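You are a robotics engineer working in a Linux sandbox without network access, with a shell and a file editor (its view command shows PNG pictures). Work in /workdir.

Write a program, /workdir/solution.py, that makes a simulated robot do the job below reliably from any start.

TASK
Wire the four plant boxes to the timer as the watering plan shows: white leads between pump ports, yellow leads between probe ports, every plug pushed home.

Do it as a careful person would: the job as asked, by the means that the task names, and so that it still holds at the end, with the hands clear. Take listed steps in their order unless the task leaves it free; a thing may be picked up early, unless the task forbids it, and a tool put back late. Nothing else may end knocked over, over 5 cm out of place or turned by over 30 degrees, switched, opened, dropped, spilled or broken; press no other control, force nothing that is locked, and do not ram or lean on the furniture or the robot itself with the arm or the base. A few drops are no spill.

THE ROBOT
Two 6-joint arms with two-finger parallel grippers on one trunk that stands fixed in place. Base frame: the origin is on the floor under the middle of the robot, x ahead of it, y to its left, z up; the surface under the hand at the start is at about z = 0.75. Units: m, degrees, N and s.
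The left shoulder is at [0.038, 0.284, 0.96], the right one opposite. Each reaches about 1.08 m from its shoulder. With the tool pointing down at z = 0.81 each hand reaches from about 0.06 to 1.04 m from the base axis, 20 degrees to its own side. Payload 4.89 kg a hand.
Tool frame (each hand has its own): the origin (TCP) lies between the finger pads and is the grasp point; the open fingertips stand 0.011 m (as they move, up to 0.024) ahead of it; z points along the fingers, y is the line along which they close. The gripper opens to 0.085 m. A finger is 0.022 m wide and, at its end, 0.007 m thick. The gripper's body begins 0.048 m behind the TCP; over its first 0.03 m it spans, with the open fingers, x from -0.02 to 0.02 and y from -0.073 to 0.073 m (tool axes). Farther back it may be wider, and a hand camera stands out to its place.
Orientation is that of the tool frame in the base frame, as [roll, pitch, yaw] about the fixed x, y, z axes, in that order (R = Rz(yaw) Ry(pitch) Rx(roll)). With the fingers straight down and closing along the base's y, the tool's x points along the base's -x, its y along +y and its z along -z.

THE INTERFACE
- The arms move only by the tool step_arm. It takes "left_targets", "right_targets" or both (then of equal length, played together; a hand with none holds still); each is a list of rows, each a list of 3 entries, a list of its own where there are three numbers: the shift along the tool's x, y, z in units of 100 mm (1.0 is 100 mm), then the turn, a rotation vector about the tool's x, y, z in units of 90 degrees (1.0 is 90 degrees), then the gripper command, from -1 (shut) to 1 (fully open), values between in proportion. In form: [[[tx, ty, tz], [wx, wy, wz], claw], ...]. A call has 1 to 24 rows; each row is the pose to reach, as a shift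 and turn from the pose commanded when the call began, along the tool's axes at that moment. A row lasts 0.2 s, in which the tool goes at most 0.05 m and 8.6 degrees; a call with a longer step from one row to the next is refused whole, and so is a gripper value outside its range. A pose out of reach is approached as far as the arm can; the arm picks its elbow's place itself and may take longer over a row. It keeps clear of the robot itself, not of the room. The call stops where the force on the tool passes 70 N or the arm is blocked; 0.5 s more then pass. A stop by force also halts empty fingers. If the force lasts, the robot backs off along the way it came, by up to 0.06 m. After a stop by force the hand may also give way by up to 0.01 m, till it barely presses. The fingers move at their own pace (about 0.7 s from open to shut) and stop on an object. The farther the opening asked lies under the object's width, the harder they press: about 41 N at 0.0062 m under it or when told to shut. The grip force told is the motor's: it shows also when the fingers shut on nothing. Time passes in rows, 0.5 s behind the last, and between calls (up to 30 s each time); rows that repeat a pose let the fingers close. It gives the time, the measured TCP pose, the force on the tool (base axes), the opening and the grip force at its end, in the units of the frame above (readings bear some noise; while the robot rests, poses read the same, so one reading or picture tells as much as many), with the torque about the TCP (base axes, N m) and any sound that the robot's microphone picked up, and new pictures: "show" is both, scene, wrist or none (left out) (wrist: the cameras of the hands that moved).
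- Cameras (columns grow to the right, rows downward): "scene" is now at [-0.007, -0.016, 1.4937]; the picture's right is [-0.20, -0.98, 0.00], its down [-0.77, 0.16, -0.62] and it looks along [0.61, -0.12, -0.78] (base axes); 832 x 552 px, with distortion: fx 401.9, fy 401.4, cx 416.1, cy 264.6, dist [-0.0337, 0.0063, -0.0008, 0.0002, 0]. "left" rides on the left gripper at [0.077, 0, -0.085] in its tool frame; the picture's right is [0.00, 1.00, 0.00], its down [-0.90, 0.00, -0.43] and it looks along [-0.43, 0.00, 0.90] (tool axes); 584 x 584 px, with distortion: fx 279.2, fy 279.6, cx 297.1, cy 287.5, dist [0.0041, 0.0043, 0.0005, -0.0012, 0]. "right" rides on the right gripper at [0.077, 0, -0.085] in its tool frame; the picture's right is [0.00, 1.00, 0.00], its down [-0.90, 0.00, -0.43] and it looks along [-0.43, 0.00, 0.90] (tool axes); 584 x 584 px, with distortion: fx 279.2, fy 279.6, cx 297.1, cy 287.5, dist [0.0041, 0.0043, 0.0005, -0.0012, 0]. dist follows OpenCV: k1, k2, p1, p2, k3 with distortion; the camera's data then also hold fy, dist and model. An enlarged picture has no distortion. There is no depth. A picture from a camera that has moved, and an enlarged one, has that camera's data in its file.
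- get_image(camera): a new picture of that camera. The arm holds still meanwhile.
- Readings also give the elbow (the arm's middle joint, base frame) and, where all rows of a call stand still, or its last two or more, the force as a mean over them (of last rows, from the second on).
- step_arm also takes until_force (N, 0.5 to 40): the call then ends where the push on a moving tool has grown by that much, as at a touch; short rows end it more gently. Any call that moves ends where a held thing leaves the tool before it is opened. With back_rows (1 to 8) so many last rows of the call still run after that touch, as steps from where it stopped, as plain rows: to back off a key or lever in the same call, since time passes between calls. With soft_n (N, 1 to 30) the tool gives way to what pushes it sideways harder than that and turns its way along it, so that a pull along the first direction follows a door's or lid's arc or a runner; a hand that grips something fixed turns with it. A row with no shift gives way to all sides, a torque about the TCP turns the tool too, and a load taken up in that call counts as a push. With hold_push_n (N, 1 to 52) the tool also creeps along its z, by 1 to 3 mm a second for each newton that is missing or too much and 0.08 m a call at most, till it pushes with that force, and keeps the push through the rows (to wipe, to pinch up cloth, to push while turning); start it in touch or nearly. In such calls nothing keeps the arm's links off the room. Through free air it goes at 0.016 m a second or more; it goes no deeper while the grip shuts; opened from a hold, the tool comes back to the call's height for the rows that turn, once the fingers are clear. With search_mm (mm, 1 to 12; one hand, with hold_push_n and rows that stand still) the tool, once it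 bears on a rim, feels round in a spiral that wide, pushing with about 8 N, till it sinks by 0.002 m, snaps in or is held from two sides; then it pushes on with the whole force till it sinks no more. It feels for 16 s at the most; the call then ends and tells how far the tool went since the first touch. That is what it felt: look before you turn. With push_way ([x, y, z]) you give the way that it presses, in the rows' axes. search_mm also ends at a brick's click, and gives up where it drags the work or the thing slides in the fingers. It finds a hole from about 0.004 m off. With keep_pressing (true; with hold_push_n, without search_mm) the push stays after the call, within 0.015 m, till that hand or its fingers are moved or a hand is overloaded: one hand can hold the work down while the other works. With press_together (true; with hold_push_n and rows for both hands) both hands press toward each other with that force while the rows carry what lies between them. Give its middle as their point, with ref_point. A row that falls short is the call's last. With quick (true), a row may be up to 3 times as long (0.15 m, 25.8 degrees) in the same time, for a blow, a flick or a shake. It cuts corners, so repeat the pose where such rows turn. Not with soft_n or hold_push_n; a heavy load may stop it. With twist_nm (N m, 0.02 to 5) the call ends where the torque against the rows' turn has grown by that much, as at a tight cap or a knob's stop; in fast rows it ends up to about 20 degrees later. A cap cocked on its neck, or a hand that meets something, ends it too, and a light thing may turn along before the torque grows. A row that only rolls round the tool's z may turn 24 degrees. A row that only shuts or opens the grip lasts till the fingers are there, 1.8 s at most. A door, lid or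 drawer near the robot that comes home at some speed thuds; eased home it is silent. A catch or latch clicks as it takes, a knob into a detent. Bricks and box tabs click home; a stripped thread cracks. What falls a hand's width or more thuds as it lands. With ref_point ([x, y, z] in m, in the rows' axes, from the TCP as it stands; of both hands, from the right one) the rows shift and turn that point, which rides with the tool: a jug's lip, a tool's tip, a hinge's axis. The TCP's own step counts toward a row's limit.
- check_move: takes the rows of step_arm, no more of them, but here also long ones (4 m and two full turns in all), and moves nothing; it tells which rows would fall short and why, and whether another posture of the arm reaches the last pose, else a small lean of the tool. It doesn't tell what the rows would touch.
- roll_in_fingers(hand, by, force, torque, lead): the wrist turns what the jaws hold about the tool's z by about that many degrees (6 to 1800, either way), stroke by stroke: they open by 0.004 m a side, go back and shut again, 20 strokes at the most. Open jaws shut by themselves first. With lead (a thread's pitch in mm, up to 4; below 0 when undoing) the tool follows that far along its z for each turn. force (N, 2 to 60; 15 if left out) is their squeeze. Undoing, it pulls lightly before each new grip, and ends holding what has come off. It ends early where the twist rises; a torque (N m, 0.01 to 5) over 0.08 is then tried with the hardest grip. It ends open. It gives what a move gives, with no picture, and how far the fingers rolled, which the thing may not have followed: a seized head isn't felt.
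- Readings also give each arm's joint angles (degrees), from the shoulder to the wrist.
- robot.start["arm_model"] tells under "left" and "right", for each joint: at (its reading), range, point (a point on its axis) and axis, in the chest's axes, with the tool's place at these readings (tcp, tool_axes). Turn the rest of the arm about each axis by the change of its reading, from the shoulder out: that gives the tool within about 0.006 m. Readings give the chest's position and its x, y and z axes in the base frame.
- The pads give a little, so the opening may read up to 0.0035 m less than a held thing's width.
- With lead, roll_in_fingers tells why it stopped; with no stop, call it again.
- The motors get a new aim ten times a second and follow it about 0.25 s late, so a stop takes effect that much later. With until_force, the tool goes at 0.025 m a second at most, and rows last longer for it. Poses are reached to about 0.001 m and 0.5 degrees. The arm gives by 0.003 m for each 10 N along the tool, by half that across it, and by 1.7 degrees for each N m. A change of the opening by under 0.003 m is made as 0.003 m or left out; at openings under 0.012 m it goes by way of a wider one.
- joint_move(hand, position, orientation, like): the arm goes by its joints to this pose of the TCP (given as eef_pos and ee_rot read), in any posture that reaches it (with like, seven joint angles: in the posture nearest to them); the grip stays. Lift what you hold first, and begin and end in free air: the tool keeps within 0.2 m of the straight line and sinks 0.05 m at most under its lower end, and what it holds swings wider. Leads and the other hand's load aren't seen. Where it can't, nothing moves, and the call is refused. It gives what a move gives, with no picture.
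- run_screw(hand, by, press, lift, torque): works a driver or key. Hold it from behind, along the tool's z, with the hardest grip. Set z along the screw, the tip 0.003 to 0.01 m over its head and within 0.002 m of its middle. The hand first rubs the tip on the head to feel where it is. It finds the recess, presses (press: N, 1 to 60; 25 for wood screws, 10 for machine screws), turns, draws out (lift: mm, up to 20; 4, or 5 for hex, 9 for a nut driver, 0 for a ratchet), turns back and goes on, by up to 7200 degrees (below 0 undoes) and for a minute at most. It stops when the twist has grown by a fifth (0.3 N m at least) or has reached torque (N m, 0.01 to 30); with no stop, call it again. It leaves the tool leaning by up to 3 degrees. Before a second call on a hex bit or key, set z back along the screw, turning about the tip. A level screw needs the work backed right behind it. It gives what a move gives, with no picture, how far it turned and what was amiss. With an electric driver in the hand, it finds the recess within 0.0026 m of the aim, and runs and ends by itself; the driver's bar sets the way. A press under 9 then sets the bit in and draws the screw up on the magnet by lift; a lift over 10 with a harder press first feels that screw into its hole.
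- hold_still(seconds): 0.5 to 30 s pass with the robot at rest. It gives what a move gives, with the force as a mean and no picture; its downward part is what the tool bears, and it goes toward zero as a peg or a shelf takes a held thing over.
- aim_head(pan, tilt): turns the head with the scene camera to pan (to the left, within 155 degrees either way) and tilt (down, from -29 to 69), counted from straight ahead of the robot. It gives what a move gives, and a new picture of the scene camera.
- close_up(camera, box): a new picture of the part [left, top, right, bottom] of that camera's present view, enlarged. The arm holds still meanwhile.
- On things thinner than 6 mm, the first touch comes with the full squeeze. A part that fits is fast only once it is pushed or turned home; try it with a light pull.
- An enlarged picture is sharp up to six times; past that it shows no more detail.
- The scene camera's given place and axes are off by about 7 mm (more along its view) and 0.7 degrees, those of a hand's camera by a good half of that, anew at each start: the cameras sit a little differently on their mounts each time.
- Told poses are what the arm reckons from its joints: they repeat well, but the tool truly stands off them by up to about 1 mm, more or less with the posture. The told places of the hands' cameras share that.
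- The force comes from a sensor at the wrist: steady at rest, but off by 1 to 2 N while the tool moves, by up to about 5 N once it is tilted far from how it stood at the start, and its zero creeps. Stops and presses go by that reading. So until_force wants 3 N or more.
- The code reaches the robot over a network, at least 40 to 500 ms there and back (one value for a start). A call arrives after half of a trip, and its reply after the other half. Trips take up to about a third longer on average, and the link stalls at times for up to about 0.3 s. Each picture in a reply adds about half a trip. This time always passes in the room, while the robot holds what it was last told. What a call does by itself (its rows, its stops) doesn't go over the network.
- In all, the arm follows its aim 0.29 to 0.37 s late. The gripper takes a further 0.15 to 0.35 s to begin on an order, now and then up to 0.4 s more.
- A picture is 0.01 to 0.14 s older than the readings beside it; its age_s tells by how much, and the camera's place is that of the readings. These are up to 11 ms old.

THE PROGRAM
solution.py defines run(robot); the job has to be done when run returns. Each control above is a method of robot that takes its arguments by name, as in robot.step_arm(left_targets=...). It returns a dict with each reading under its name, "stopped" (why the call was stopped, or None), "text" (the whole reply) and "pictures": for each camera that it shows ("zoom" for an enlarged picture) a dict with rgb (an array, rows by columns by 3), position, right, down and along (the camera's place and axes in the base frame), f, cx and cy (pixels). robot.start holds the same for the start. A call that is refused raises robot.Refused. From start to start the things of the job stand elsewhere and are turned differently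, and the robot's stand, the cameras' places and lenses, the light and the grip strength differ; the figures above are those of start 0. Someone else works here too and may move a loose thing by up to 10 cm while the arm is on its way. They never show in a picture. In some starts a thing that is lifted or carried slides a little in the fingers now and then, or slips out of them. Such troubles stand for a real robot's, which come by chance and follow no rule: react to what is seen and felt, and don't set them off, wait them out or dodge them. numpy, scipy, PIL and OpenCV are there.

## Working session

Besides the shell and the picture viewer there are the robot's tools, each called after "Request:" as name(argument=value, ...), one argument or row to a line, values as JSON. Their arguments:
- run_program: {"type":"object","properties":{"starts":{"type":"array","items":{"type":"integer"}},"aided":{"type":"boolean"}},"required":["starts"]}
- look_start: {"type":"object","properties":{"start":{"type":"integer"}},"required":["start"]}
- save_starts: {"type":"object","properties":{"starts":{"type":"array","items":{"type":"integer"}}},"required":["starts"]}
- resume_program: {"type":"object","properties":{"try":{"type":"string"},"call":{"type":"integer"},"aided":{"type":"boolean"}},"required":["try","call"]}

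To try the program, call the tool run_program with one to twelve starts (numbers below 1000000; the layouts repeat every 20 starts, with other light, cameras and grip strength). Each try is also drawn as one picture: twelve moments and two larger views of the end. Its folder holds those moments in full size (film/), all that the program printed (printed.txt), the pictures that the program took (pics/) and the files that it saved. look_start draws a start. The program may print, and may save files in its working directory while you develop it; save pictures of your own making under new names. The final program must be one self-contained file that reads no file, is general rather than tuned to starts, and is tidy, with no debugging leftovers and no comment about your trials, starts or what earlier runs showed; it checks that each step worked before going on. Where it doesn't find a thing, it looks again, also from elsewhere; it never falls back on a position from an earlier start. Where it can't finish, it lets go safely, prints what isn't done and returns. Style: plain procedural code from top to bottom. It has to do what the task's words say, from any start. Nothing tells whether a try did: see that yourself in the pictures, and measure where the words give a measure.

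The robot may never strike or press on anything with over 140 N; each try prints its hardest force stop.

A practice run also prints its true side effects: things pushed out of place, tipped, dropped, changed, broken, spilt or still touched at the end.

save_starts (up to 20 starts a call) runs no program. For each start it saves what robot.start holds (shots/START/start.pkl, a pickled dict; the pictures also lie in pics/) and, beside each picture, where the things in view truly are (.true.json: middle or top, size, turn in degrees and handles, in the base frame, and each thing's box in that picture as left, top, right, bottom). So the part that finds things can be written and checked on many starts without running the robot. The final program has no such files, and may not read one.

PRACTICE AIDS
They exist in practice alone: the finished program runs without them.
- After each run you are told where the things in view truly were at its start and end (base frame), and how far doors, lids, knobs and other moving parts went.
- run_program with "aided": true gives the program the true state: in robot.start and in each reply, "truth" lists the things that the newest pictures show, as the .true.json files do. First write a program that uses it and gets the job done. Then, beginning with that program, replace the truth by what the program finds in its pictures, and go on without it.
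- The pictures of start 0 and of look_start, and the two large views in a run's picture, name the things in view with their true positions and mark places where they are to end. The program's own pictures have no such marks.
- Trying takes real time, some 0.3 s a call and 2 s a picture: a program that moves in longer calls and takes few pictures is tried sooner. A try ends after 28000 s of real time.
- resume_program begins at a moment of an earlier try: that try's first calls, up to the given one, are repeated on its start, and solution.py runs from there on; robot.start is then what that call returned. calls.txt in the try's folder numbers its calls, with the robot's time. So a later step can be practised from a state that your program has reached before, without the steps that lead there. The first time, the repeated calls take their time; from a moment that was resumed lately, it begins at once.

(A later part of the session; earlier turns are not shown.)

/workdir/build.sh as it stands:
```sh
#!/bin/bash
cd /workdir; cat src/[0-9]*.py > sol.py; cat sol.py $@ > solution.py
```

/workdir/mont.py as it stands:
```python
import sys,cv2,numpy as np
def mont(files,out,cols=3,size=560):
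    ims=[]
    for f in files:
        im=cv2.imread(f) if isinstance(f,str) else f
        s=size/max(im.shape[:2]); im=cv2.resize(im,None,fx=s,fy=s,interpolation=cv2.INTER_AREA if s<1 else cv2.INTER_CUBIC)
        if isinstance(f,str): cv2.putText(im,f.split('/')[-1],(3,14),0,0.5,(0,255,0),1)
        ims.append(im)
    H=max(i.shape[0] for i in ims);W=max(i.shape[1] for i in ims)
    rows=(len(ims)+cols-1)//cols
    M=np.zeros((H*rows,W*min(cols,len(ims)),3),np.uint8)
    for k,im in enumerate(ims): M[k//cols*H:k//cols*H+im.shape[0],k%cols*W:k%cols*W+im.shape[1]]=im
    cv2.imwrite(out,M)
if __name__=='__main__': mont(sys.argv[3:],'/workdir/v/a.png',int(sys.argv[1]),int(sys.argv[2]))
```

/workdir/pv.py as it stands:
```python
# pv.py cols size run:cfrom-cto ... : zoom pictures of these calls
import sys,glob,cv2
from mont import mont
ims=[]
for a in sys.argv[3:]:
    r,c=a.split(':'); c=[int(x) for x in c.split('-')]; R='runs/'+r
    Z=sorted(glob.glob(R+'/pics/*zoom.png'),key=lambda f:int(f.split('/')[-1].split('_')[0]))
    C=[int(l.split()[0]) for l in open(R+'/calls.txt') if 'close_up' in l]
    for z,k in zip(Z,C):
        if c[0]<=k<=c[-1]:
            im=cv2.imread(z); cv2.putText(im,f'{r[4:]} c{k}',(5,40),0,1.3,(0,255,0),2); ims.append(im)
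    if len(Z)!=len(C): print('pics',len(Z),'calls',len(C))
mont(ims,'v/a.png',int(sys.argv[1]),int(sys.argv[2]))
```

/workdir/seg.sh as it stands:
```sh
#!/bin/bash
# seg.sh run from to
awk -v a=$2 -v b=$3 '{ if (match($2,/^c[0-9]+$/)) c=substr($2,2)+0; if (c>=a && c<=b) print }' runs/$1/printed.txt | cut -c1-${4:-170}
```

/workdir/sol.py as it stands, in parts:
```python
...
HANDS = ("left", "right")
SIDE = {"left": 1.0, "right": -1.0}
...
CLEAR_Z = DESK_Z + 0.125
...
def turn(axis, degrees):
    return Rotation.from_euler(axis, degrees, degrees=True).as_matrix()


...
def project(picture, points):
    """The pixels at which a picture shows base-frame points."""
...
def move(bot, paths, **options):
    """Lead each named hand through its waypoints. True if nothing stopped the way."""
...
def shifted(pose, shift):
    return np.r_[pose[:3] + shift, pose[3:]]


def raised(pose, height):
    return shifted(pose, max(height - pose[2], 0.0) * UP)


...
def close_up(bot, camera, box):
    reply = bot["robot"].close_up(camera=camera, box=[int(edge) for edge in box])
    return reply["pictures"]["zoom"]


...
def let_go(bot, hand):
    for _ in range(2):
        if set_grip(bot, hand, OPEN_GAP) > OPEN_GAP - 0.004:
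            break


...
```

```bash
cd /workdir && cp -r src src_010; python3 summ.py runs/010_* | cut -c1-1800
```

```text
== runs/010_start21
c21 pr -105a: R 18.5 hold ok | c44 pr 152b: L 17.9 ok | c60 pu 105a: L 18.0 ok | c77 pu -152b: R 17.6 ok | c94 pr -45a: R 18.2 ok | c111 pr 227b: L 18.0 ok | c130 pu 45a: L 17.9 ok | c147 pu -227b: R 18.2 ok | c166 pu 184a: L 17.9 ok | c183 pu 15b: L 18.3 ok | c199 pr -184a: R 17.9 ok | c216 pr -15b: R 18.5 ok | c232 pu 259a: L 18.1 hold ok | c254 pu 75b: L 17.8 ok | c270 pr -259a: R 18.4 ok | c286 pr -75b: R 18.2 ok | 
inspect -2.5 -2.5 -3.0 -3.0 -2.0 -2.0 -2.0 -2.0 -3.5 -2.5 -2.5 -1.5 -1.5 -0.5 -2.0 -1.5 | 
All eight leads are plugged in as the plan shows. | 
rack now {origin:[0.7928 0.0103 0.7860],yaw:-2.0000,boxes:(FERN, LILY, PILEA, POTHOS)}
== runs/010_start22
c21 pr -105a: R 22.4 ok | c38 pr 152b: L 18.2 ok | c55 pu 105a: L 19.0 ok | c72 pu -152b: R 17.8 hold ok | c94 pr -45a: R 21.2 ok | c111 pr 227b: L 18.6 slip(-4.5) lay X | c130 pr 227b: L 18.9 ok | c146 pu 45a: R 18.5 ok | c163 pu -227b: R 19.0 hold ok | c188 pu 184a: L 18.4 ok | c205 pu 15b: L 18.3 ok | c221 pr -184a: R 19.0 ok | c238 pr -15b: R 19.1 ok | c254 pu 259a: L 18.8 ok | c270 pu 75b: L 18.4 ok | c286 pr -259a: R 18.5 hold ok | c308 pr -75b: R 18.5 ok | 
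inspect -1.0 -1.0 -1.0 -2.0 -1.0 -1.0 -0.5 -1.0 -2.0 -2.0 -2.0 -2.0 -0.5 -0.5 -1.0 -1.5 | 
All eight leads are plugged in as the plan shows. | 
rack now {origin:[0.6920 -0.0860 0.7860],yaw:0.0000,boxes:(FERN, LILY, PILEA, POTHOS)}
== runs/010_start23
c21 pr -105a: R 17.9 ok | c38 pr 152b: L 18.2 ok | c54 pu 105a: L 18.7 ok | c71 pu -152b: R 17.6 ok | c88 pr -45a: R 18.2 ok | c105 pr 227b: L 18.5 slip(-3.5) lay X | c124 pr 227b: L 18.3 ok | c140 pu 45a: R 17.9 ok | c157 pu -227b: R 18.1 slip(-3.0) ok | c176 pu 184a: L 18.6 ok | c193 pu 15b: L 18.9 ok | c209 pr -184a: R 17.7 ok | c226 pr -15b: R 18.3 slip(-7.0) lay X | c242 pr -15b: R 17.6 slip(9.0) lay X | c258 pr -15b: R 17.7 ok | c274 pu 259a: L 18.3 hold ok | c296 pu 75b: L 18.7 ok | c312 pr -259a: R 18.4 ok | c328 pr -75b: R 18.4 ok | 
inspect 0.0 0.0 -1.5 -0.5 0.5 0.5 0.5 0.5 -1.0 -1.0 -1.0 -1.5 0.5 0.5 -0.5 -1.0 | 
All eight leads are plugged in as the plan shows. | 
rack now {origin:[0.7478 -0.0960 0.7860],yaw:2.0000,boxes:(FERN, LILY, PILEA, POTHOS)}
== runs/010_start25
c21 pr -105a: R 17.5 ok | c38 pr 152b: L 17.6 ok | c55 pu 105a: L 18.6 ok | c72 pu -152b: R 17.5 ok | c89 pr -45a: L 18.7 ok | c106 pr 227b: L 18.1 slip(-4.0) lay X | c125 pr 227b: L 18.0 hold ok | c147 pu 45a: L 18.2 ok | c164 pu -227b: R 18.5 hold ok | c188 pu 184a: L 18.6 ok | c205 pu 15b: L 17.9 ok | c221 pr -184a: R 17.6 ok | c238 pr -15b: R 18.1 ok | c254 pu 259a: L 18.2 hold ok | c276 pu 75b: L 18.4 ok | c292 pr -259a: R 17.5 hold ok | c314 pr -75b: R 18.2 ok | 
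inspect -1.5 -1.5 -1.5 -1.5 -1.5 -1.5 -1.5 -1.5 -1.0 -1.0 -1.0 -1.0 -3.0 -1.0 -2.0 -1.0 | 
All eight leads are plugged in as the plan shows. | 
rack now {origin:[0.6880 0.0580 0.7860],yaw:0.0000,boxes:(FERN, LILY, PILEA, POTHOS)}
== runs/010_start26
c21 pr -105a: R 18.7 ok | c38 pr 152b: L 17.6 ok | c55 pu 105a: L 19.1 ok | c72 pu -152b: R NOLOC X | c79 pu -152b: R NOLOC DRAW X | c96 pu -152b: R 19.2 NOPUSH lay X | c122 pu -152b: R 20.2 ok | c139 pr -45a: R 18.7 ok | c156 pr 227b: L 18.2 slip(-3.5) lay X | c175 pr 227b: L 18.7 ok | c191 pu 45a: L 18.8 ok | c208 pu -227b: R 18.1 slip(-5.0) lay X | c227 pu -227b: R 18.3 ok | c243 pu 184a: L 18.4 hold ok | c266 pu 15b: L 18.7 ok | c282 pr -184a: R 18.5 ok | c299 pr -15b: R 18.1 ok | c315 pu 259a: L 18.1 hold ok | c337 pu 75b: L 19.1 ok | c353 pr -259a: R 18.6 hold ok | c375 pr -75b: R 18.4 ok | 
inspect 1.0 1.0 0.0 0.5 1.0 0.5 0.5 0.5 0.0 -1.5 -1.5 -1.5 0.5 0.5 0.0 -0.5 | 
All eight leads are plugged in as the plan shows. | 
rack now {origin:[0.6720 0.0220 0.7860],yaw:0.0000,boxes:(FERN, LILY, PILEA, POTHOS)}
== runs/010_start27
c21 pr -105a: R 18.9 ok | c38 pr 152b: L 17.4 hold ok | c61 pu 105a: L 18.4 ok | c78 pu -152b: DRAW X | c91 pu -152b: DRAW X | c104 pu -152b: R 18.1 ok | c120 pr -45a: R 19.7 hold ok | c144 pr 227b: L 17.9 ok | c160 pu 45a: L 17.7 ok | c177 pu -227b: R 18.8 slip(-3.0) ok | c196 pu 184a: L 18.1 ok | c213 pu 15b: L 17.8 ok | c229 pr -184a: R 18.2 hold ok | c252 pr -15b: R 18.5 ok | c268 pu 259a: L 18.5 ok | c284 pu 75b: L 18.2 ok | c300 pr -259a: R 18.9 hold ok | c322 pr -75b: R 18.3 ok | 
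inspect -1.5 -1.5 -2.5 -2.0 -1.0 -1.0 -1.0 -1.0 -3.5 -3.5 -3.0 -3.0 -3.5 -1.5 -2.0 -2.5 | 
All eight leads are plugged in as the plan shows. | 
rack now {origin:[0.7720 0.0140 0.7860],yaw:0.0000,boxes:(FERN, LILY, PILEA, POTHOS)}
== runs/010_start28
c21 pr -105a: R 18.4 ok | c38 pr 152b: L 17.9 hold ok | c61 pu 105a: L 18.5 ok | c78 pu -152b: R 17.7 ok | c94 pr -45a: R 17.7 ok | c111 pr 227b: L 19.3 slip(-3.0) ok | c130 pu 45a: R 17.9 ok | c147 pu -227b: R 17.9 slip(-4.0) lay X | c166 pu -227b: R 18.3 hold ok | c188 pu 184a: L 18.1 ok | c205 pu 15b: L 18.7 ok | c221 pr -184a: R NOTAKE DRAW X | c242 pr -184a: R 18.0 ok | c258 pr -15b: R 17.9 ok | c274 pu 259a: L 18.4 ok | c290 pu 75b: L 18.4 ok | c306 pr -259a: R 18.0 ok | c322 pr -75b: R 17.5 ok | 
inspect 0.0 -0.5 -1.0 -1.0 -0.5 -1.0 -0.5 -0.5 -1.5 -1.5 -2.0 -1.5 -2.5 -1.0 -1.5 -1.0 | 
All eight leads are plugged in as the plan shows. | 
rack now {origin:[0.7120 -0.0900 0.7860],yaw:0.0000,boxes:(FERN, LILY, PILEA, POTHOS)}
== runs/010_start29
c21 pr -105a: R 19.7 hold ok | c44 pr 152b: R 17.3 lay X | c62 pr 152b: L 19.5 hold STOP(  the held thing left the tool) ok | c85 pu 105a: L 17.8 ok | c102 pu -152b: R 17.7 ok | c118 pr -45a: R 18.3 ok | c135 pr 227b: L 17.9 slip(-4.5) lay X | c154 pr 227b: L 18.4 ok | c170 pu 45a: R 18.3 ok | c187 pu -227b: R 19.0 slip(-2.5) ok | c206 pu 184a: L 17.7 ok | c223 pu 15b: L 18.0 ok | c239 pr -184a: R 18.4 hold ok | c262 pr -15b: R 18.1 ok | c278 pu 259a: L 18.2 hold ok | c300 pu 75b: L 17.8 ok | c316 pr -259a: R 18.6 slip(6.0) lay X | c332 pr -259a: R 17.9 slip(6.0) lay X | c349 pr -259a: R 17.9 ok | c365 pr -75b: R 18.5 ok | 
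inspect -1.5 -1.5 -2.0 -2.5 -1.0 -1.5 -1.0 -1.0 0.0 0.0 -1.5 -1.5 -2.0 0.5 0.0 -0.5 | 
All eight leads are plugged in as the plan shows. | 
rack now {origin:[0.7960 -0.0860 0.7860],yaw:0.0000,boxes:(FERN, LILY, PILEA, POTHOS)}
== runs/010_start30
c21 pr -105a: R 18.5 ok | c38 pr 152b: L 17.8 ok | c54 pu 105a: L 18.5 ok | c71 pu -152b: R 17.0 ok | c88 pr -45a: R 18.5 ok | c105 pr 227b: L 18.2 slip(-5.0) lay X | c124 pr 227b: L 18.3 ok | c140 pu 45a: L 19.0 ok | c157 pu -227b: R NOTAKE DRAW X | c180 pu -227b: R 18.8 ok | c196 pu 184a: L 18.9 ok | c213 pu 15b: L 18.8 ok | c229 pr -184a: R 18.0 ok | c246 pr -15b: R 18.9 ok | c262 pu 259a: L 18.2 hold ok | c284 pu 75b: L 18.1 ok | c300 pr -259a: R 19.5 hold ok | c322 pr -75b: R 18.9 ok | 
inspect -1.5 0.5 -1.0 -0.5 9.5 1.0 9.5 1.5 -1.0 -1.0 0.0 0.0 1.0 0.5 0.5 0.0 | AGAIN (pump, 0.1050, 0.0095)True | AGAIN (pump, 0.0450, 0.0095)True | 
All eight leads are plugged in as the plan shows. | 
rack now {origin:[0.6845 -0.0021 0.7860],yaw:2.0000,boxes:(FERN, LILY, PILEA, POTHOS)}
== runs/010_start31
c21 pr -105a: R 18.2 ok | c38 pr 152b: L 17.4 ok | c54 pu 105a: L 17.8 ok | c71 pu -152b: DRAW X | c87 pu -152b: R NOTAKE DRAW X | c113 pu -152b: STOP(  the force on the tool passed its limit at 122 N (the rea) DRAW X | c126 pu -152b: DRAW X | c132 pu -152b: DRAW X | c143 pu -152b: DRAW X | c160 AFRESH STOP(  the force on the tool passed its limit at 70 N (the read)None | c167 AFRESHNone | c176 AFRESH STOP(  the force on the tool passed its limit at 70 N (the read)None | c185 AFRESH STOP(  the force on the tool passed its limit at 71 N (the read)None | c192 AFRESHNone | c201 AFRESH STOP(  the force on the tool passed its limit at 70 N (the read)None | c210 AFRESH STOP(  the force on the tool passed its limit at 70 N (the read)None | c217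 AFRESHNone | c224 AFRESHNone | c227 pr -45a: L 17.6 hold NOPUSH lay SHIFT SHIFT X | c259 pr -45a: R 18.0 hold ok | c281 pr 227b: L 18.3 slip(-3.0) hold NOPUSH lay SHIFT SHIFT X | c315 pr 227b: L 17.6 hold ok | c348 pu 45a: L 19.8 STOP(   the force on the tool passed its limit at 74 N (the rea) NOPUSH !thud, thud,  lay SHIFT X | c381 pu 45a: DRAW X | c397 pu -227a: R NOLOC X | c404 pu 45a: STOP(  the force on the tool passed its limit at 137 N (the rea) STOP(  the force on the tool passed its limit at 120 N (the rea) DRAW X | c417 pu 45a: STOP(  the force on the tool passed its limit at 97 N (the read) STOP(  the force on the tool passed its limit at 71 N (the read) DRAW X | c433 pu 45a: DRAW X | c442 pu -227a: R NOLOC X | c452 pu -227a: R NOLOC !pop  DRAW X | c469 pu 45a: R NOLOC X | c479 pu 45a: R NOLOC DRAW X | c502 pu 45a: R NOLOC X | c518 pu 45a: R NOLOC STOP(   the force on the tool passed its limit at 93 N (the rea) STOP(   the force on the tool passed its limit at 70 N (the rea) DRAW X | c541 pu 45a: R NOLOC X | c554 pu 45a: R NO
LIMIT | 
rack now None
== runs/010_start33
c21 pr -105a: R 19.8 ok | c38 pr 152b: L 17.7 ok | c55 pu 105a: L 17.9 hold ok | c78 pu -152b: R 17.8 ok | c94 pr -45a: R 18.6 ok | c111 pr 227b: L 18.5 slip(-4.5) lay X | c130 pr 227b: L 18.1 hold ok | c152 pu 45a: L 18.8 ok | c169 pu -227b: R 18.5 slip(-3.5) lay X | c188 pu -227b: R 18.4 ok | c204 pu 184a: L 18.3 ok | c221 pu 15b: L 18.1 ok | c237 pr -184a: R 18.7 ok | c254 pr -15b: R 18.4 ok | c270 pu 259a: L 18.3 ok | c286 pu 75b: L 18.3 ok | c302 pr -259a: R 18.9 ok | c318 pr -75b: R 18.4 ok | 
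inspect 0.5 0.5 -2.0 -1.0 0.0 0.0 0.0 0.0 0.0 -0.5 -0.5 -0.5 0.0 0.5 -0.5 -0.5 | 
All eight leads are plugged in as the plan shows. | 
rack now {origin:[0.7840 -0.0260 0.7860],yaw:0.0000,boxes:(FERN, LILY, PILEA, POTHOS)}
== runs/010_start34
c21 pr -105a: R 18.5 ok | c38 pr 152b: R 21.1 lay X | c56 pr 152b: L 20.2 ok | c73 pu 105a: L 18.7 ok | c90 pu -152b: R NOTAKE DRAW X | c120 pu -152b: R NOLOC X | c136 pu -152b: R NOLOC STOP(  the force on the tool passed its limit at 302 N (the rea) STOP(the force on the tool passed its limit at 170 N (the readi) DRAW X | c162 pu -152b: R NOLOC X | c180 pu -152b: R NOLOC STOP(  the force on the tool passed its limit at 257 N (the rea) STOP(the force on the tool passed its limit at 203 N (the readi) DRAW X | c206 pu -152b: R NOLOC X | c228 AFRESHNone | c244 AFRESHNone | c260 AFRESHNone | c276 AFRESHNone | c292 AFRESHNone | c308 AFRESHNone | c324 AFRESHNone | c340 AFRESHNone | c356 AFRESHNone | c368 pr -45a: R 18.6 NOHOLD NOPUSH lay SHIFT X | c408 pr -45a: L NOTAKE DRAW X | c439 pr -45a: L NOLOC X | c458 pr -45a: L NOLOC DRAW X | c485 pr -45a: L NOTAKE DRAW X | c516 pr -45a: L NOTAKE DRAW X | c547 pr -45a: L NOLOC X | c566 pr -45a: L NOTAKE DRAW X | c597 pr -45a: L NOTAKE DRAW X | c628 pr -45a: L NOTAKE DRAW X | c659 pr -45a: L NOTAKE DRAW X | c690 pr -45a: L NOLOC X | c709 pr -45a: L NOTAKE DRAW X | c740 pr -45a: L NOTAKE DRAW X | c771 pr -45a: L NOLOC X | c790 pr -45a: L NOTAKE DRAW X | c821 pu -227a: DRAW X | c839 pu -227a: DRAW X | c857 pu 45a: DRAW X | c875 pu 45a: DRAW X | 
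LIMIT | 
rack now None
```

View /workdir/runs/010_start31/film.png

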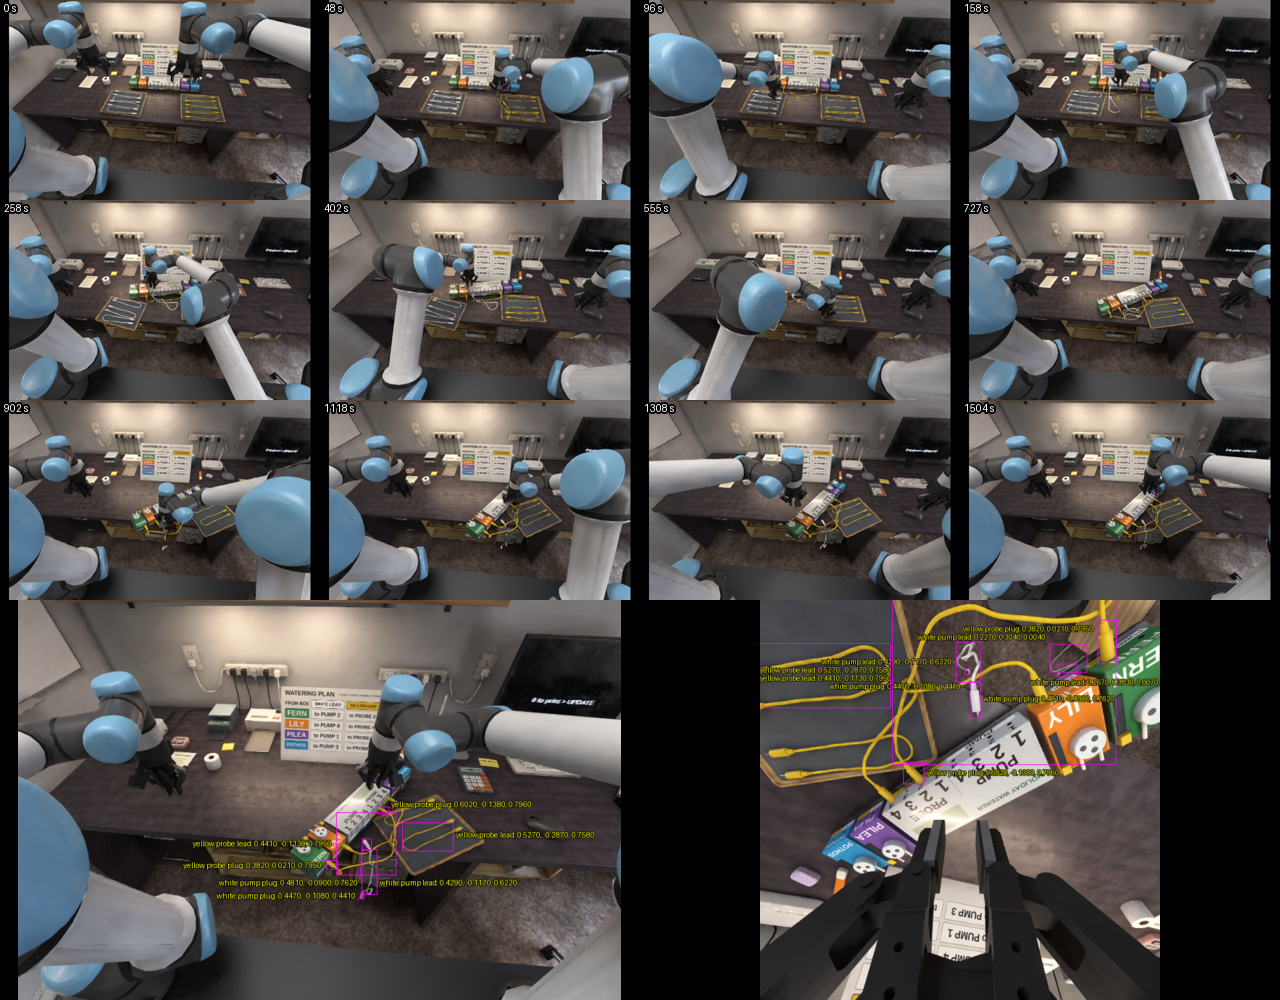

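View /workdir/runs/010_start34/film.png

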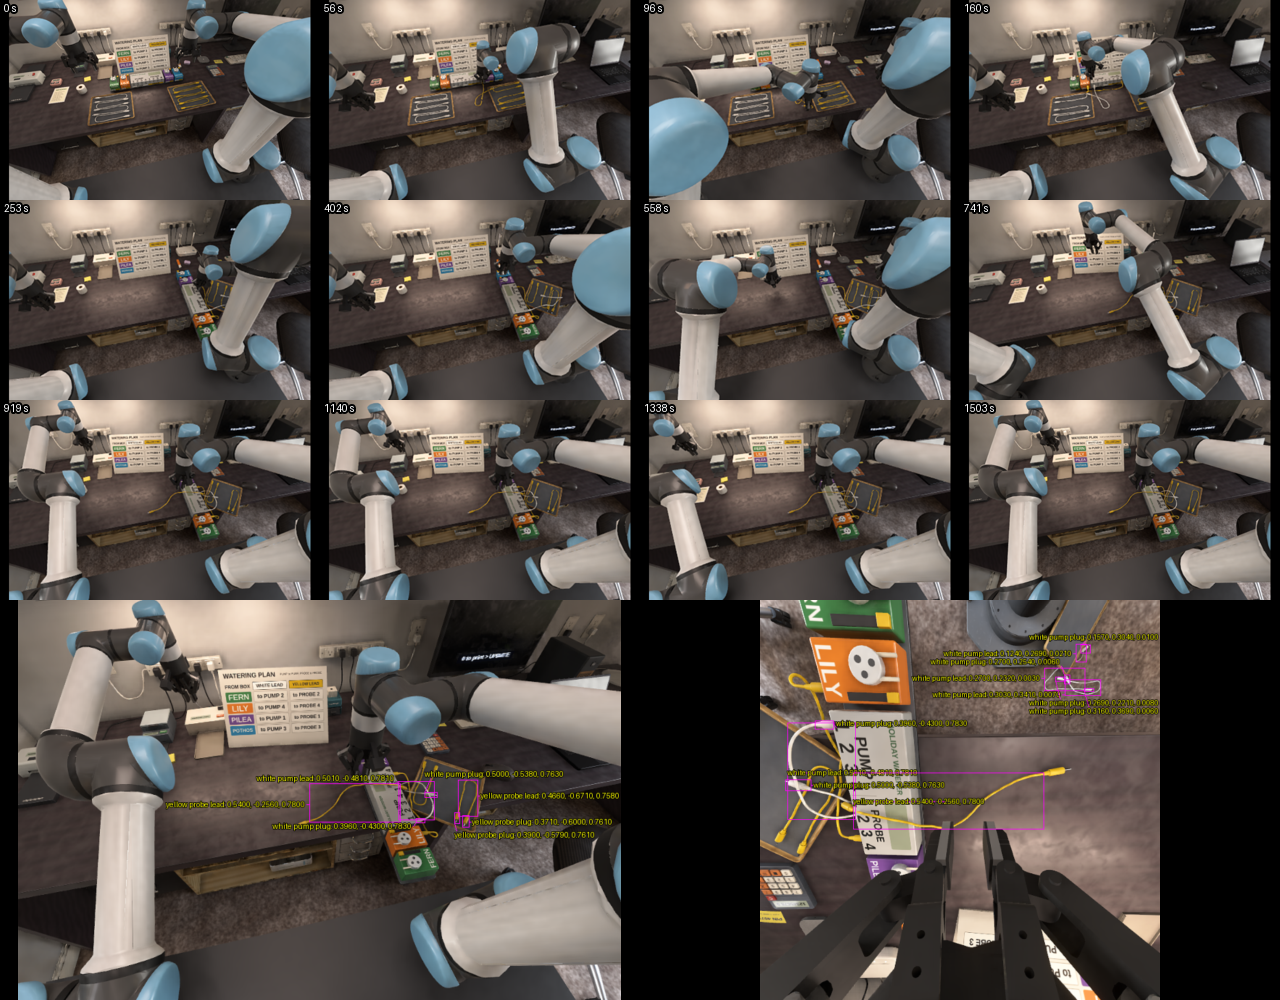

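```bash
cd /workdir && ./seg.sh 010_start34 85 122 200; echo; ./seg.sh 010_start31 68 128 200; python3 pv.py 4 400 010_start34:88-120
```

```text
150 c86  press left -> -0.0000
150 c86  push_home left -> True
152 c87  plug_in pump -> True
     q [0.9, 0.9, 0.89, 0.89, 0.88, 0.85, 0.58]
154 c90  survey pump -> None
     leads [(None, [(-152, 374, 90), (-190, 374, 91)]), (None, [(-241, 174, -91), (-203, 172, -91)]), (0.105, [(-59, 153, 58)]), (None, [(-86, 375, 91), (-47, 375, 90)])]
154 c90 >plug_in (pump, {plugs:([0.6611 0.0617 0.7610 58.0 0.0000]),seen:(True),port:0.1050}, 0, -0.1520)
     q [0.7]
165 c96  locate_plug right -> ([0.6626 0.0647 0.7615 54.8 -4.3], ({..}, {..}))
      mv 166.7 right {'until_force': 5} [0.6614 0.0642 0.8095 54.7 -4.4 -0.2991] [-1.3, -1.2, 2.6] 0.0205 0.1   touch
      mv 168.7 right {'until_force': 6} [0.6604 0.0666 0.8081 54.6 -4.1 0.0997] [1.4, -1.9, 3.9] 0.0212 1.0   touch
169 c98  take_plug right -> None
      mv 180.7 right {'until_force': 4} [0.5966 -0.0307 0.7745 51.0 -0.1000 0.2000] [1.0, 0.6, 0.9] 0.0207 0.1   touch
      mv 187.5 right {'until_force': 4} [0.4931 -0.0939 0.7849 51.0 -0.0000 0.2000] [0.2, 0.0, 0.2] 0.0028 26.7   
189 c108  draw_out (right, pump, [0.6611 0.0617 0.7610 58.0 0.0000], [0.7056 0.0149 0.7856]) -> None
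189 c108  plug_in pump -> False
      mv 192.9 left {} [0.5696 0.1088 0.9858 -0.3122 7.0 -0.0993] [0.2, -0.3, 0.1] 0.0205 0.1  HEARD thud, thud, thud, thud 
     q []
     q []
     q [0.52]
     q [0.52]
     q [0.55, 0.5]
     q [0.55, 0.5]
     q [0.6, 0.44, 0.44, 0.44, 0.44, 0.4, 0.4, 0.37]
     q [0.6, 0.44, 0.44, 0.44, 0.44, 0.4, 0.4, 0.37]
206 c120  survey pump -> None
     leads [(None, [(-13, -293, -97), (-139, -328, -17)]), (None, [(-286, -334, -96), (-246, -242, -30)]), (0.105, [(-102, -329, -18)]), (None, [(-20, 654, 80), (-13, 617, -97)])]
206 c120 >plug_in (pump, {plugs:([0.6150 -0.4199 0.7606 -18.0 0.0000]),seen:(True),port:0.1050}, 0, -0.1520)
     q [0.67, 0.65, 0.5, 0.45]

127 c68  plug_in pump -> True
     q [0.91, 0.91, 0.9, 0.87, 0.86, 0.85, 0.84]
129 c71  survey pump -> None
     leads [(None, [(-253, 178, -93), (-215, 176, -93)]), (None, [(-153, 373, 88), (-191, 375, 87)]), (0.105, [(-55, 156, 59)]), (None, [(-49, 370, 88), (-87, 370, 88)])]
129 c71 >plug_in (pump, {plugs:([0.7152 0.2154 0.7614 59.0 0.0000]),seen:(True),port:0.1050}, 0, -0.1520)
      mv 141.8 left {'until_force': 4} [0.6450 0.1218 0.7746 45.0 0.0000 0.0000] [0.0, -0.1, 0.6] 0.0205 0.0   touch
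      mv 148.6 left {'until_force': 4} [0.5424 0.0614 0.7860 45.0 -0.0000 -0.0000] [0.0, -0.2, 1.4] 0.0019 41.4   
150 c84  draw_out (left, pump, [0.7152 0.2154 0.7614 59.0 0.0000], [0.7572 0.1643 0.7864]) -> None
150 c84  plug_in pump -> False
     q [0.92, 0.89, 0.89, 0.86, 0.84, 0.83, 0.68]
153 c87  survey pump -> None
     leads [(None, [(-253, 179, -94), (-215, 176, -94)]), (None, [(-153, 374, 88), (-191, 375, 89)]), (0.105, [(-91, 92, 24)]), (None, [(-49, 370, 88), (-87, 371, 88)])]
153 c87 >plug_in (pump, {plugs:([0.6790 0.1511 0.7614 24.0 0.0000]),seen:(True),port:0.1050}, 0, -0.1520)
     q [0.85]
163 c93  locate_plug right -> ([0.6814 0.1487 0.7565 26.3 -1.4], ({..}, {..}))
      mv 166.4 right {'until_force': 5} [0.6808 0.1461 0.7775 26.4 -1.4 0.1999] [-0.2, 0.0, 1.7] 0.0205 0.0   touch
      mv 168.7 right {'until_force': 6} [0.6836 0.1364 0.7774 26.4 -1.2 -0.3999] [-0.1, 0.1, 1.5] 0.0205 0.0   touch
178 c100  take_plug right -> None
      mv 190.4 right {'until_force': 4} [0.6478 0.1415 0.7740 6.1 -0.1000 0.0000] [-0.3, -0.2, 0.7] 0.0205 0.0   
      mv 197.7 right {'until_force': 4} [0.6282 0.0412 0.7901 6.2 0.4000 0.6000] [0.1, 4.7, 1.3] 0.0028 42.2   touch
200 c110  draw_out (right, pump, [0.6790 0.1511 0.7614 24.0 0.0000], [0.7582 0.1631 0.7866]) -> None
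200 c110  plug_in pump -> False
     q [0.92, 0.91, 0.91, 0.88, 0.68, 0.65, 0.61, 0.51, 0.42, 0.37]
204 c113  survey pump -> None
     leads [(None, [(-127, 30, 77), (-79, 58, 17)]), (None, [(-147, 354, 76), (-129, 349, 86)]), (None, [(-205, 366, 77), (-243, 373, 77)]), (0.105, [(-15, 0, -102)])]
204 c113 >plug_in (pump, {plugs:([0.7555 0.0591 0.7614 -102.0 0.0000]),seen:(True),port:0.1050}, 0, -0.1520)
      mv 214.4 right {} [0.7301 0.1389 0.8334 -31.0 -0.1000 -0.6000] [0.0, -0.4, 0.2] 0.0201 0.1   the force on the tool passed its limit at 122 N (the readings are from after the stop)
      mv 218.6 right {'until_force': 4} [0.7311 0.1392 0.8332 -31.0 -0.1000 -0.1000] [-2.5, -0.1, 4.8] 0.0167 0.0   touch
224 c123  draw_out (right, pump, [0.7555 0.0591 0.7614 -102.0 0.0000], [0.7582 0.1631 0.7866]) -> None
224 c123  plug_in pump -> False
     q [0.92, 0.92, 0.91, 0.91, 0.66, 0.65, 0.61, 0.58, 0.51, 0.42]
228 c126  survey pump -> None
     leads [(None, [(-127, 30, 77), (-79, 58, 16)]), (None, [(-147, 355, 75), (-129, 349, 85)]), (None, [(-205, 365, 77), (-243, 373, 77)]), (0.105, [(-15, -69, 89)])]
228 c126 >plug_in (pump, {plugs:([0.7560 -0.0099 0.7614 89.0 0.0000]),seen:(True),port:0.1050}, 0, -0.1520)
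```

View /workdir/v/a.png

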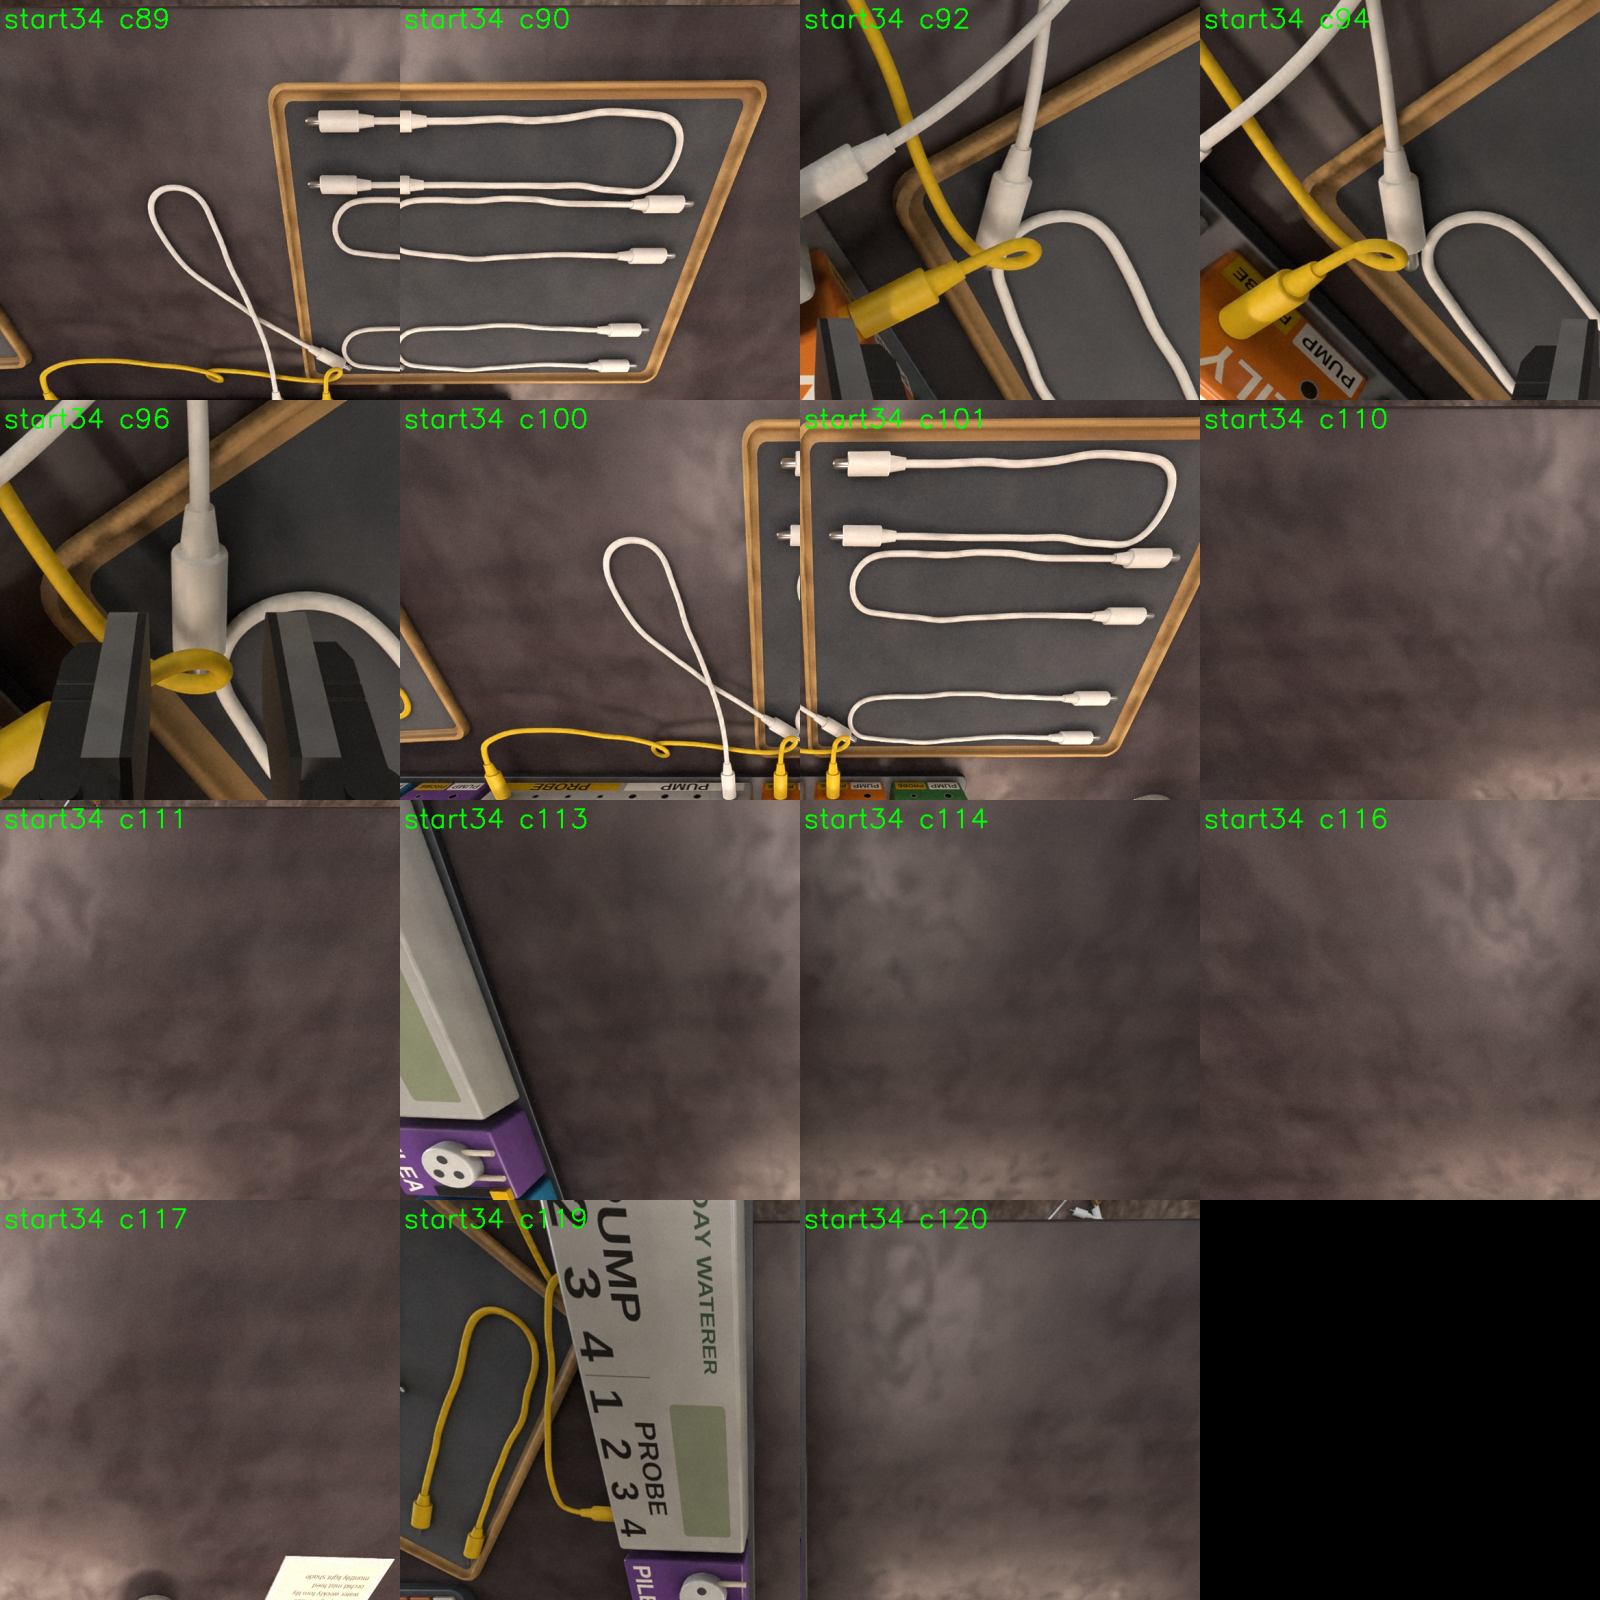

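```bash
cd /workdir && sed -n 98,112p runs/010_start34/calls.txt | cut -c1-300; echo; sed -n 93,114p runs/010_start31/calls.txt | cut -c1-300; ls runs/010_start34/film; python3 pv.py 4 400 010_start31:70-114
```

```text
98 168.7 s step_arm
99 173.3 s step_arm
100 173.5 s close_up
101 173.9 s close_up
102 178.5 s step_arm
103 180.7 s step_arm
104 181.8 s step_arm
105 183.6 s step_arm
106 186.0 s step_arm
107 187.5 s step_arm
108 189.0 s step_arm
109 192.9 s step_arm
110 193.2 s close_up
111 193.6 s close_up
112 197.4 s step_arm

93 163.6 s close_up
94 166.4 s step_arm
95 168.7 s step_arm
96 171.7 s step_arm
97 173.3 s step_arm
98 174.5 s step_arm
99 176.3 s step_arm
100 177.9 s step_arm
101 182.7 s step_arm
102 183.1 s close_up
103 183.5 s close_up
104 188.2 s step_arm
105 190.4 s step_arm
106 191.6 s step_arm
107 193.4 s step_arm
108 195.8 s step_arm
109 197.7 s step_arm
110 200.5 s step_arm
111 204.4 s step_arm
112 204.7 s close_up
113 205.2 s close_up
114 208.7 s step_arm
00_0s.png
01_56s.png
02_96s.png
03_160s.png
04_253s.png
05_402s.png
06_558s.png
07_741s.png
08_919s.png
09_1140s.png
10_1338s.png
11_1503s.png
```

View /workdir/v/a.png

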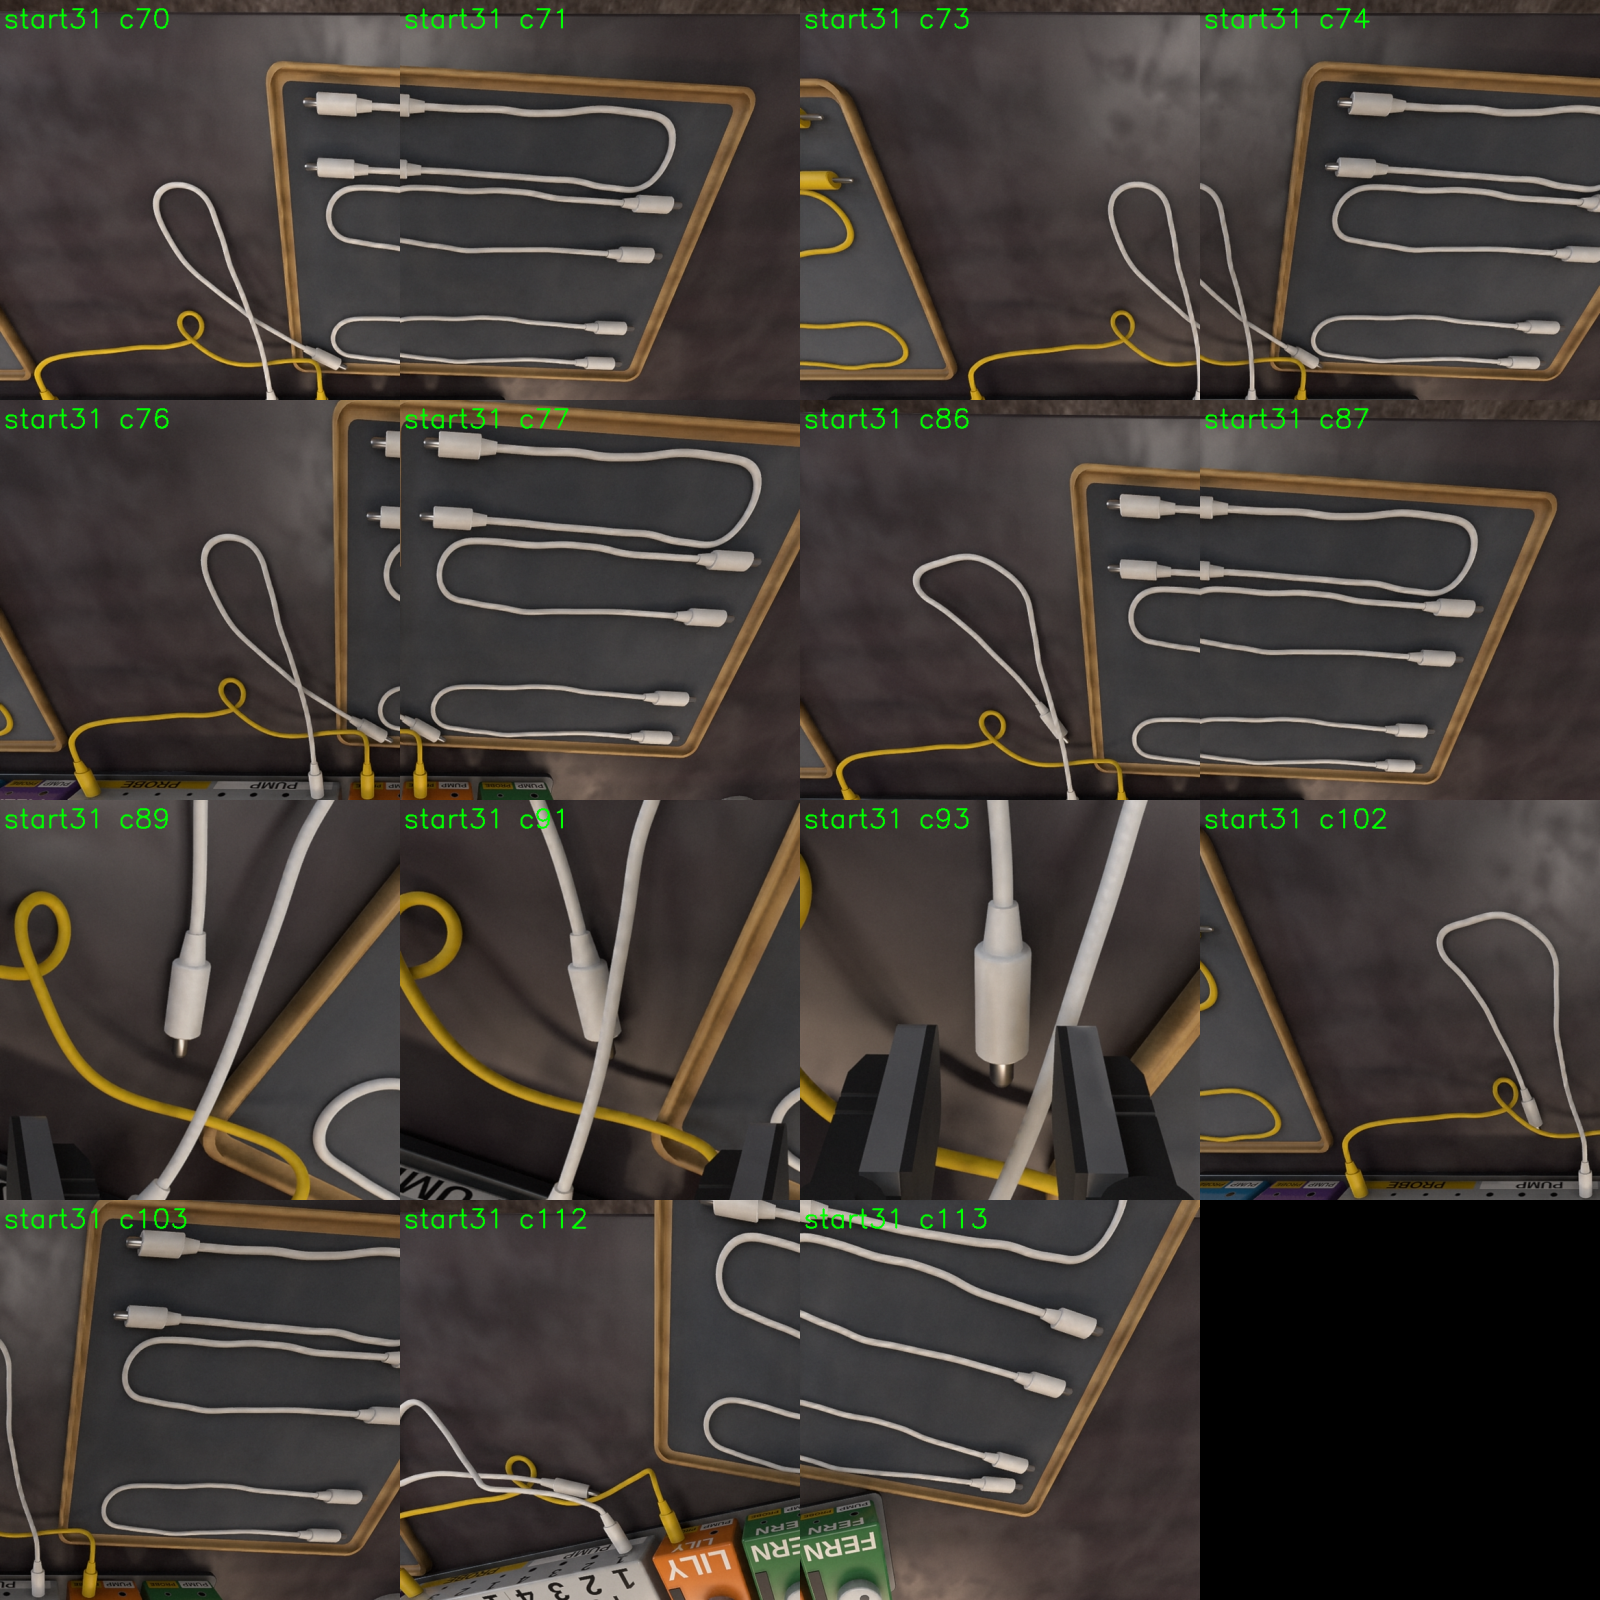

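```bash
cd /workdir && cat > e2.py <<'EOF'


def run(robot):
    bot = {"robot": robot, "reply": robot.start, "gap": {"left": 0.02, "right": 0.0}, "sounds": "", "rack": None}
    bot["aim"] = {h: np.r_[robot.start[h+'_eef_pos'], 0,0,0] for h in HANDS}
    for h in HANDS:
        axes = turn("xyz", robot.start[h + "_ee_rot"]) @ np.diag([-1.0, 1.0, -1.0])
        yaw, roll, pitch = Rotation.from_matrix(axes).as_euler("ZXY", degrees=True)
        bot["aim"][h][3:] = yaw, -pitch, roll
    global arm_base
    arm_base = lambda bot, hand: np.array([0.038, 0.284*SIDE[hand], 0.96])
    n=[0]
    def shot(tag):
        r=bot['reply']; print(tag, r['right_eef_pos'], r['right_ft_force'], r['right_finger_gap'], r.get('stopped'))
        p=robot.get_image(camera='right')['pictures']['right']; cv2.imwrite(f'x{n[0]}_w.png', p['rgb'][:,:,::-1])
        sc=robot.get_image(camera='scene')['pictures']['scene']; c=project(sc,np.array(r['right_eef_pos']))
        z=robot.close_up(camera='scene',box=[int(v) for v in np.r_[c-80,c+80]])['pictures']['zoom']; cv2.imwrite(f'x{n[0]}_s.png', z['rgb'][:,:,::-1])
        n[0]+=1
    shot('start')
    let_go(bot,'right'); shot('open')
    move(bot,{'right':[raised(bot['aim']['right'],CLEAR_Z)]}); shot('up')
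    move(bot,{'right':[shifted(bot['aim']['right'],np.array([0,-0.2,0.06]))]},until_force=6); shot('away')
EOF
./build.sh e2.py
```

```text
(no output)
```

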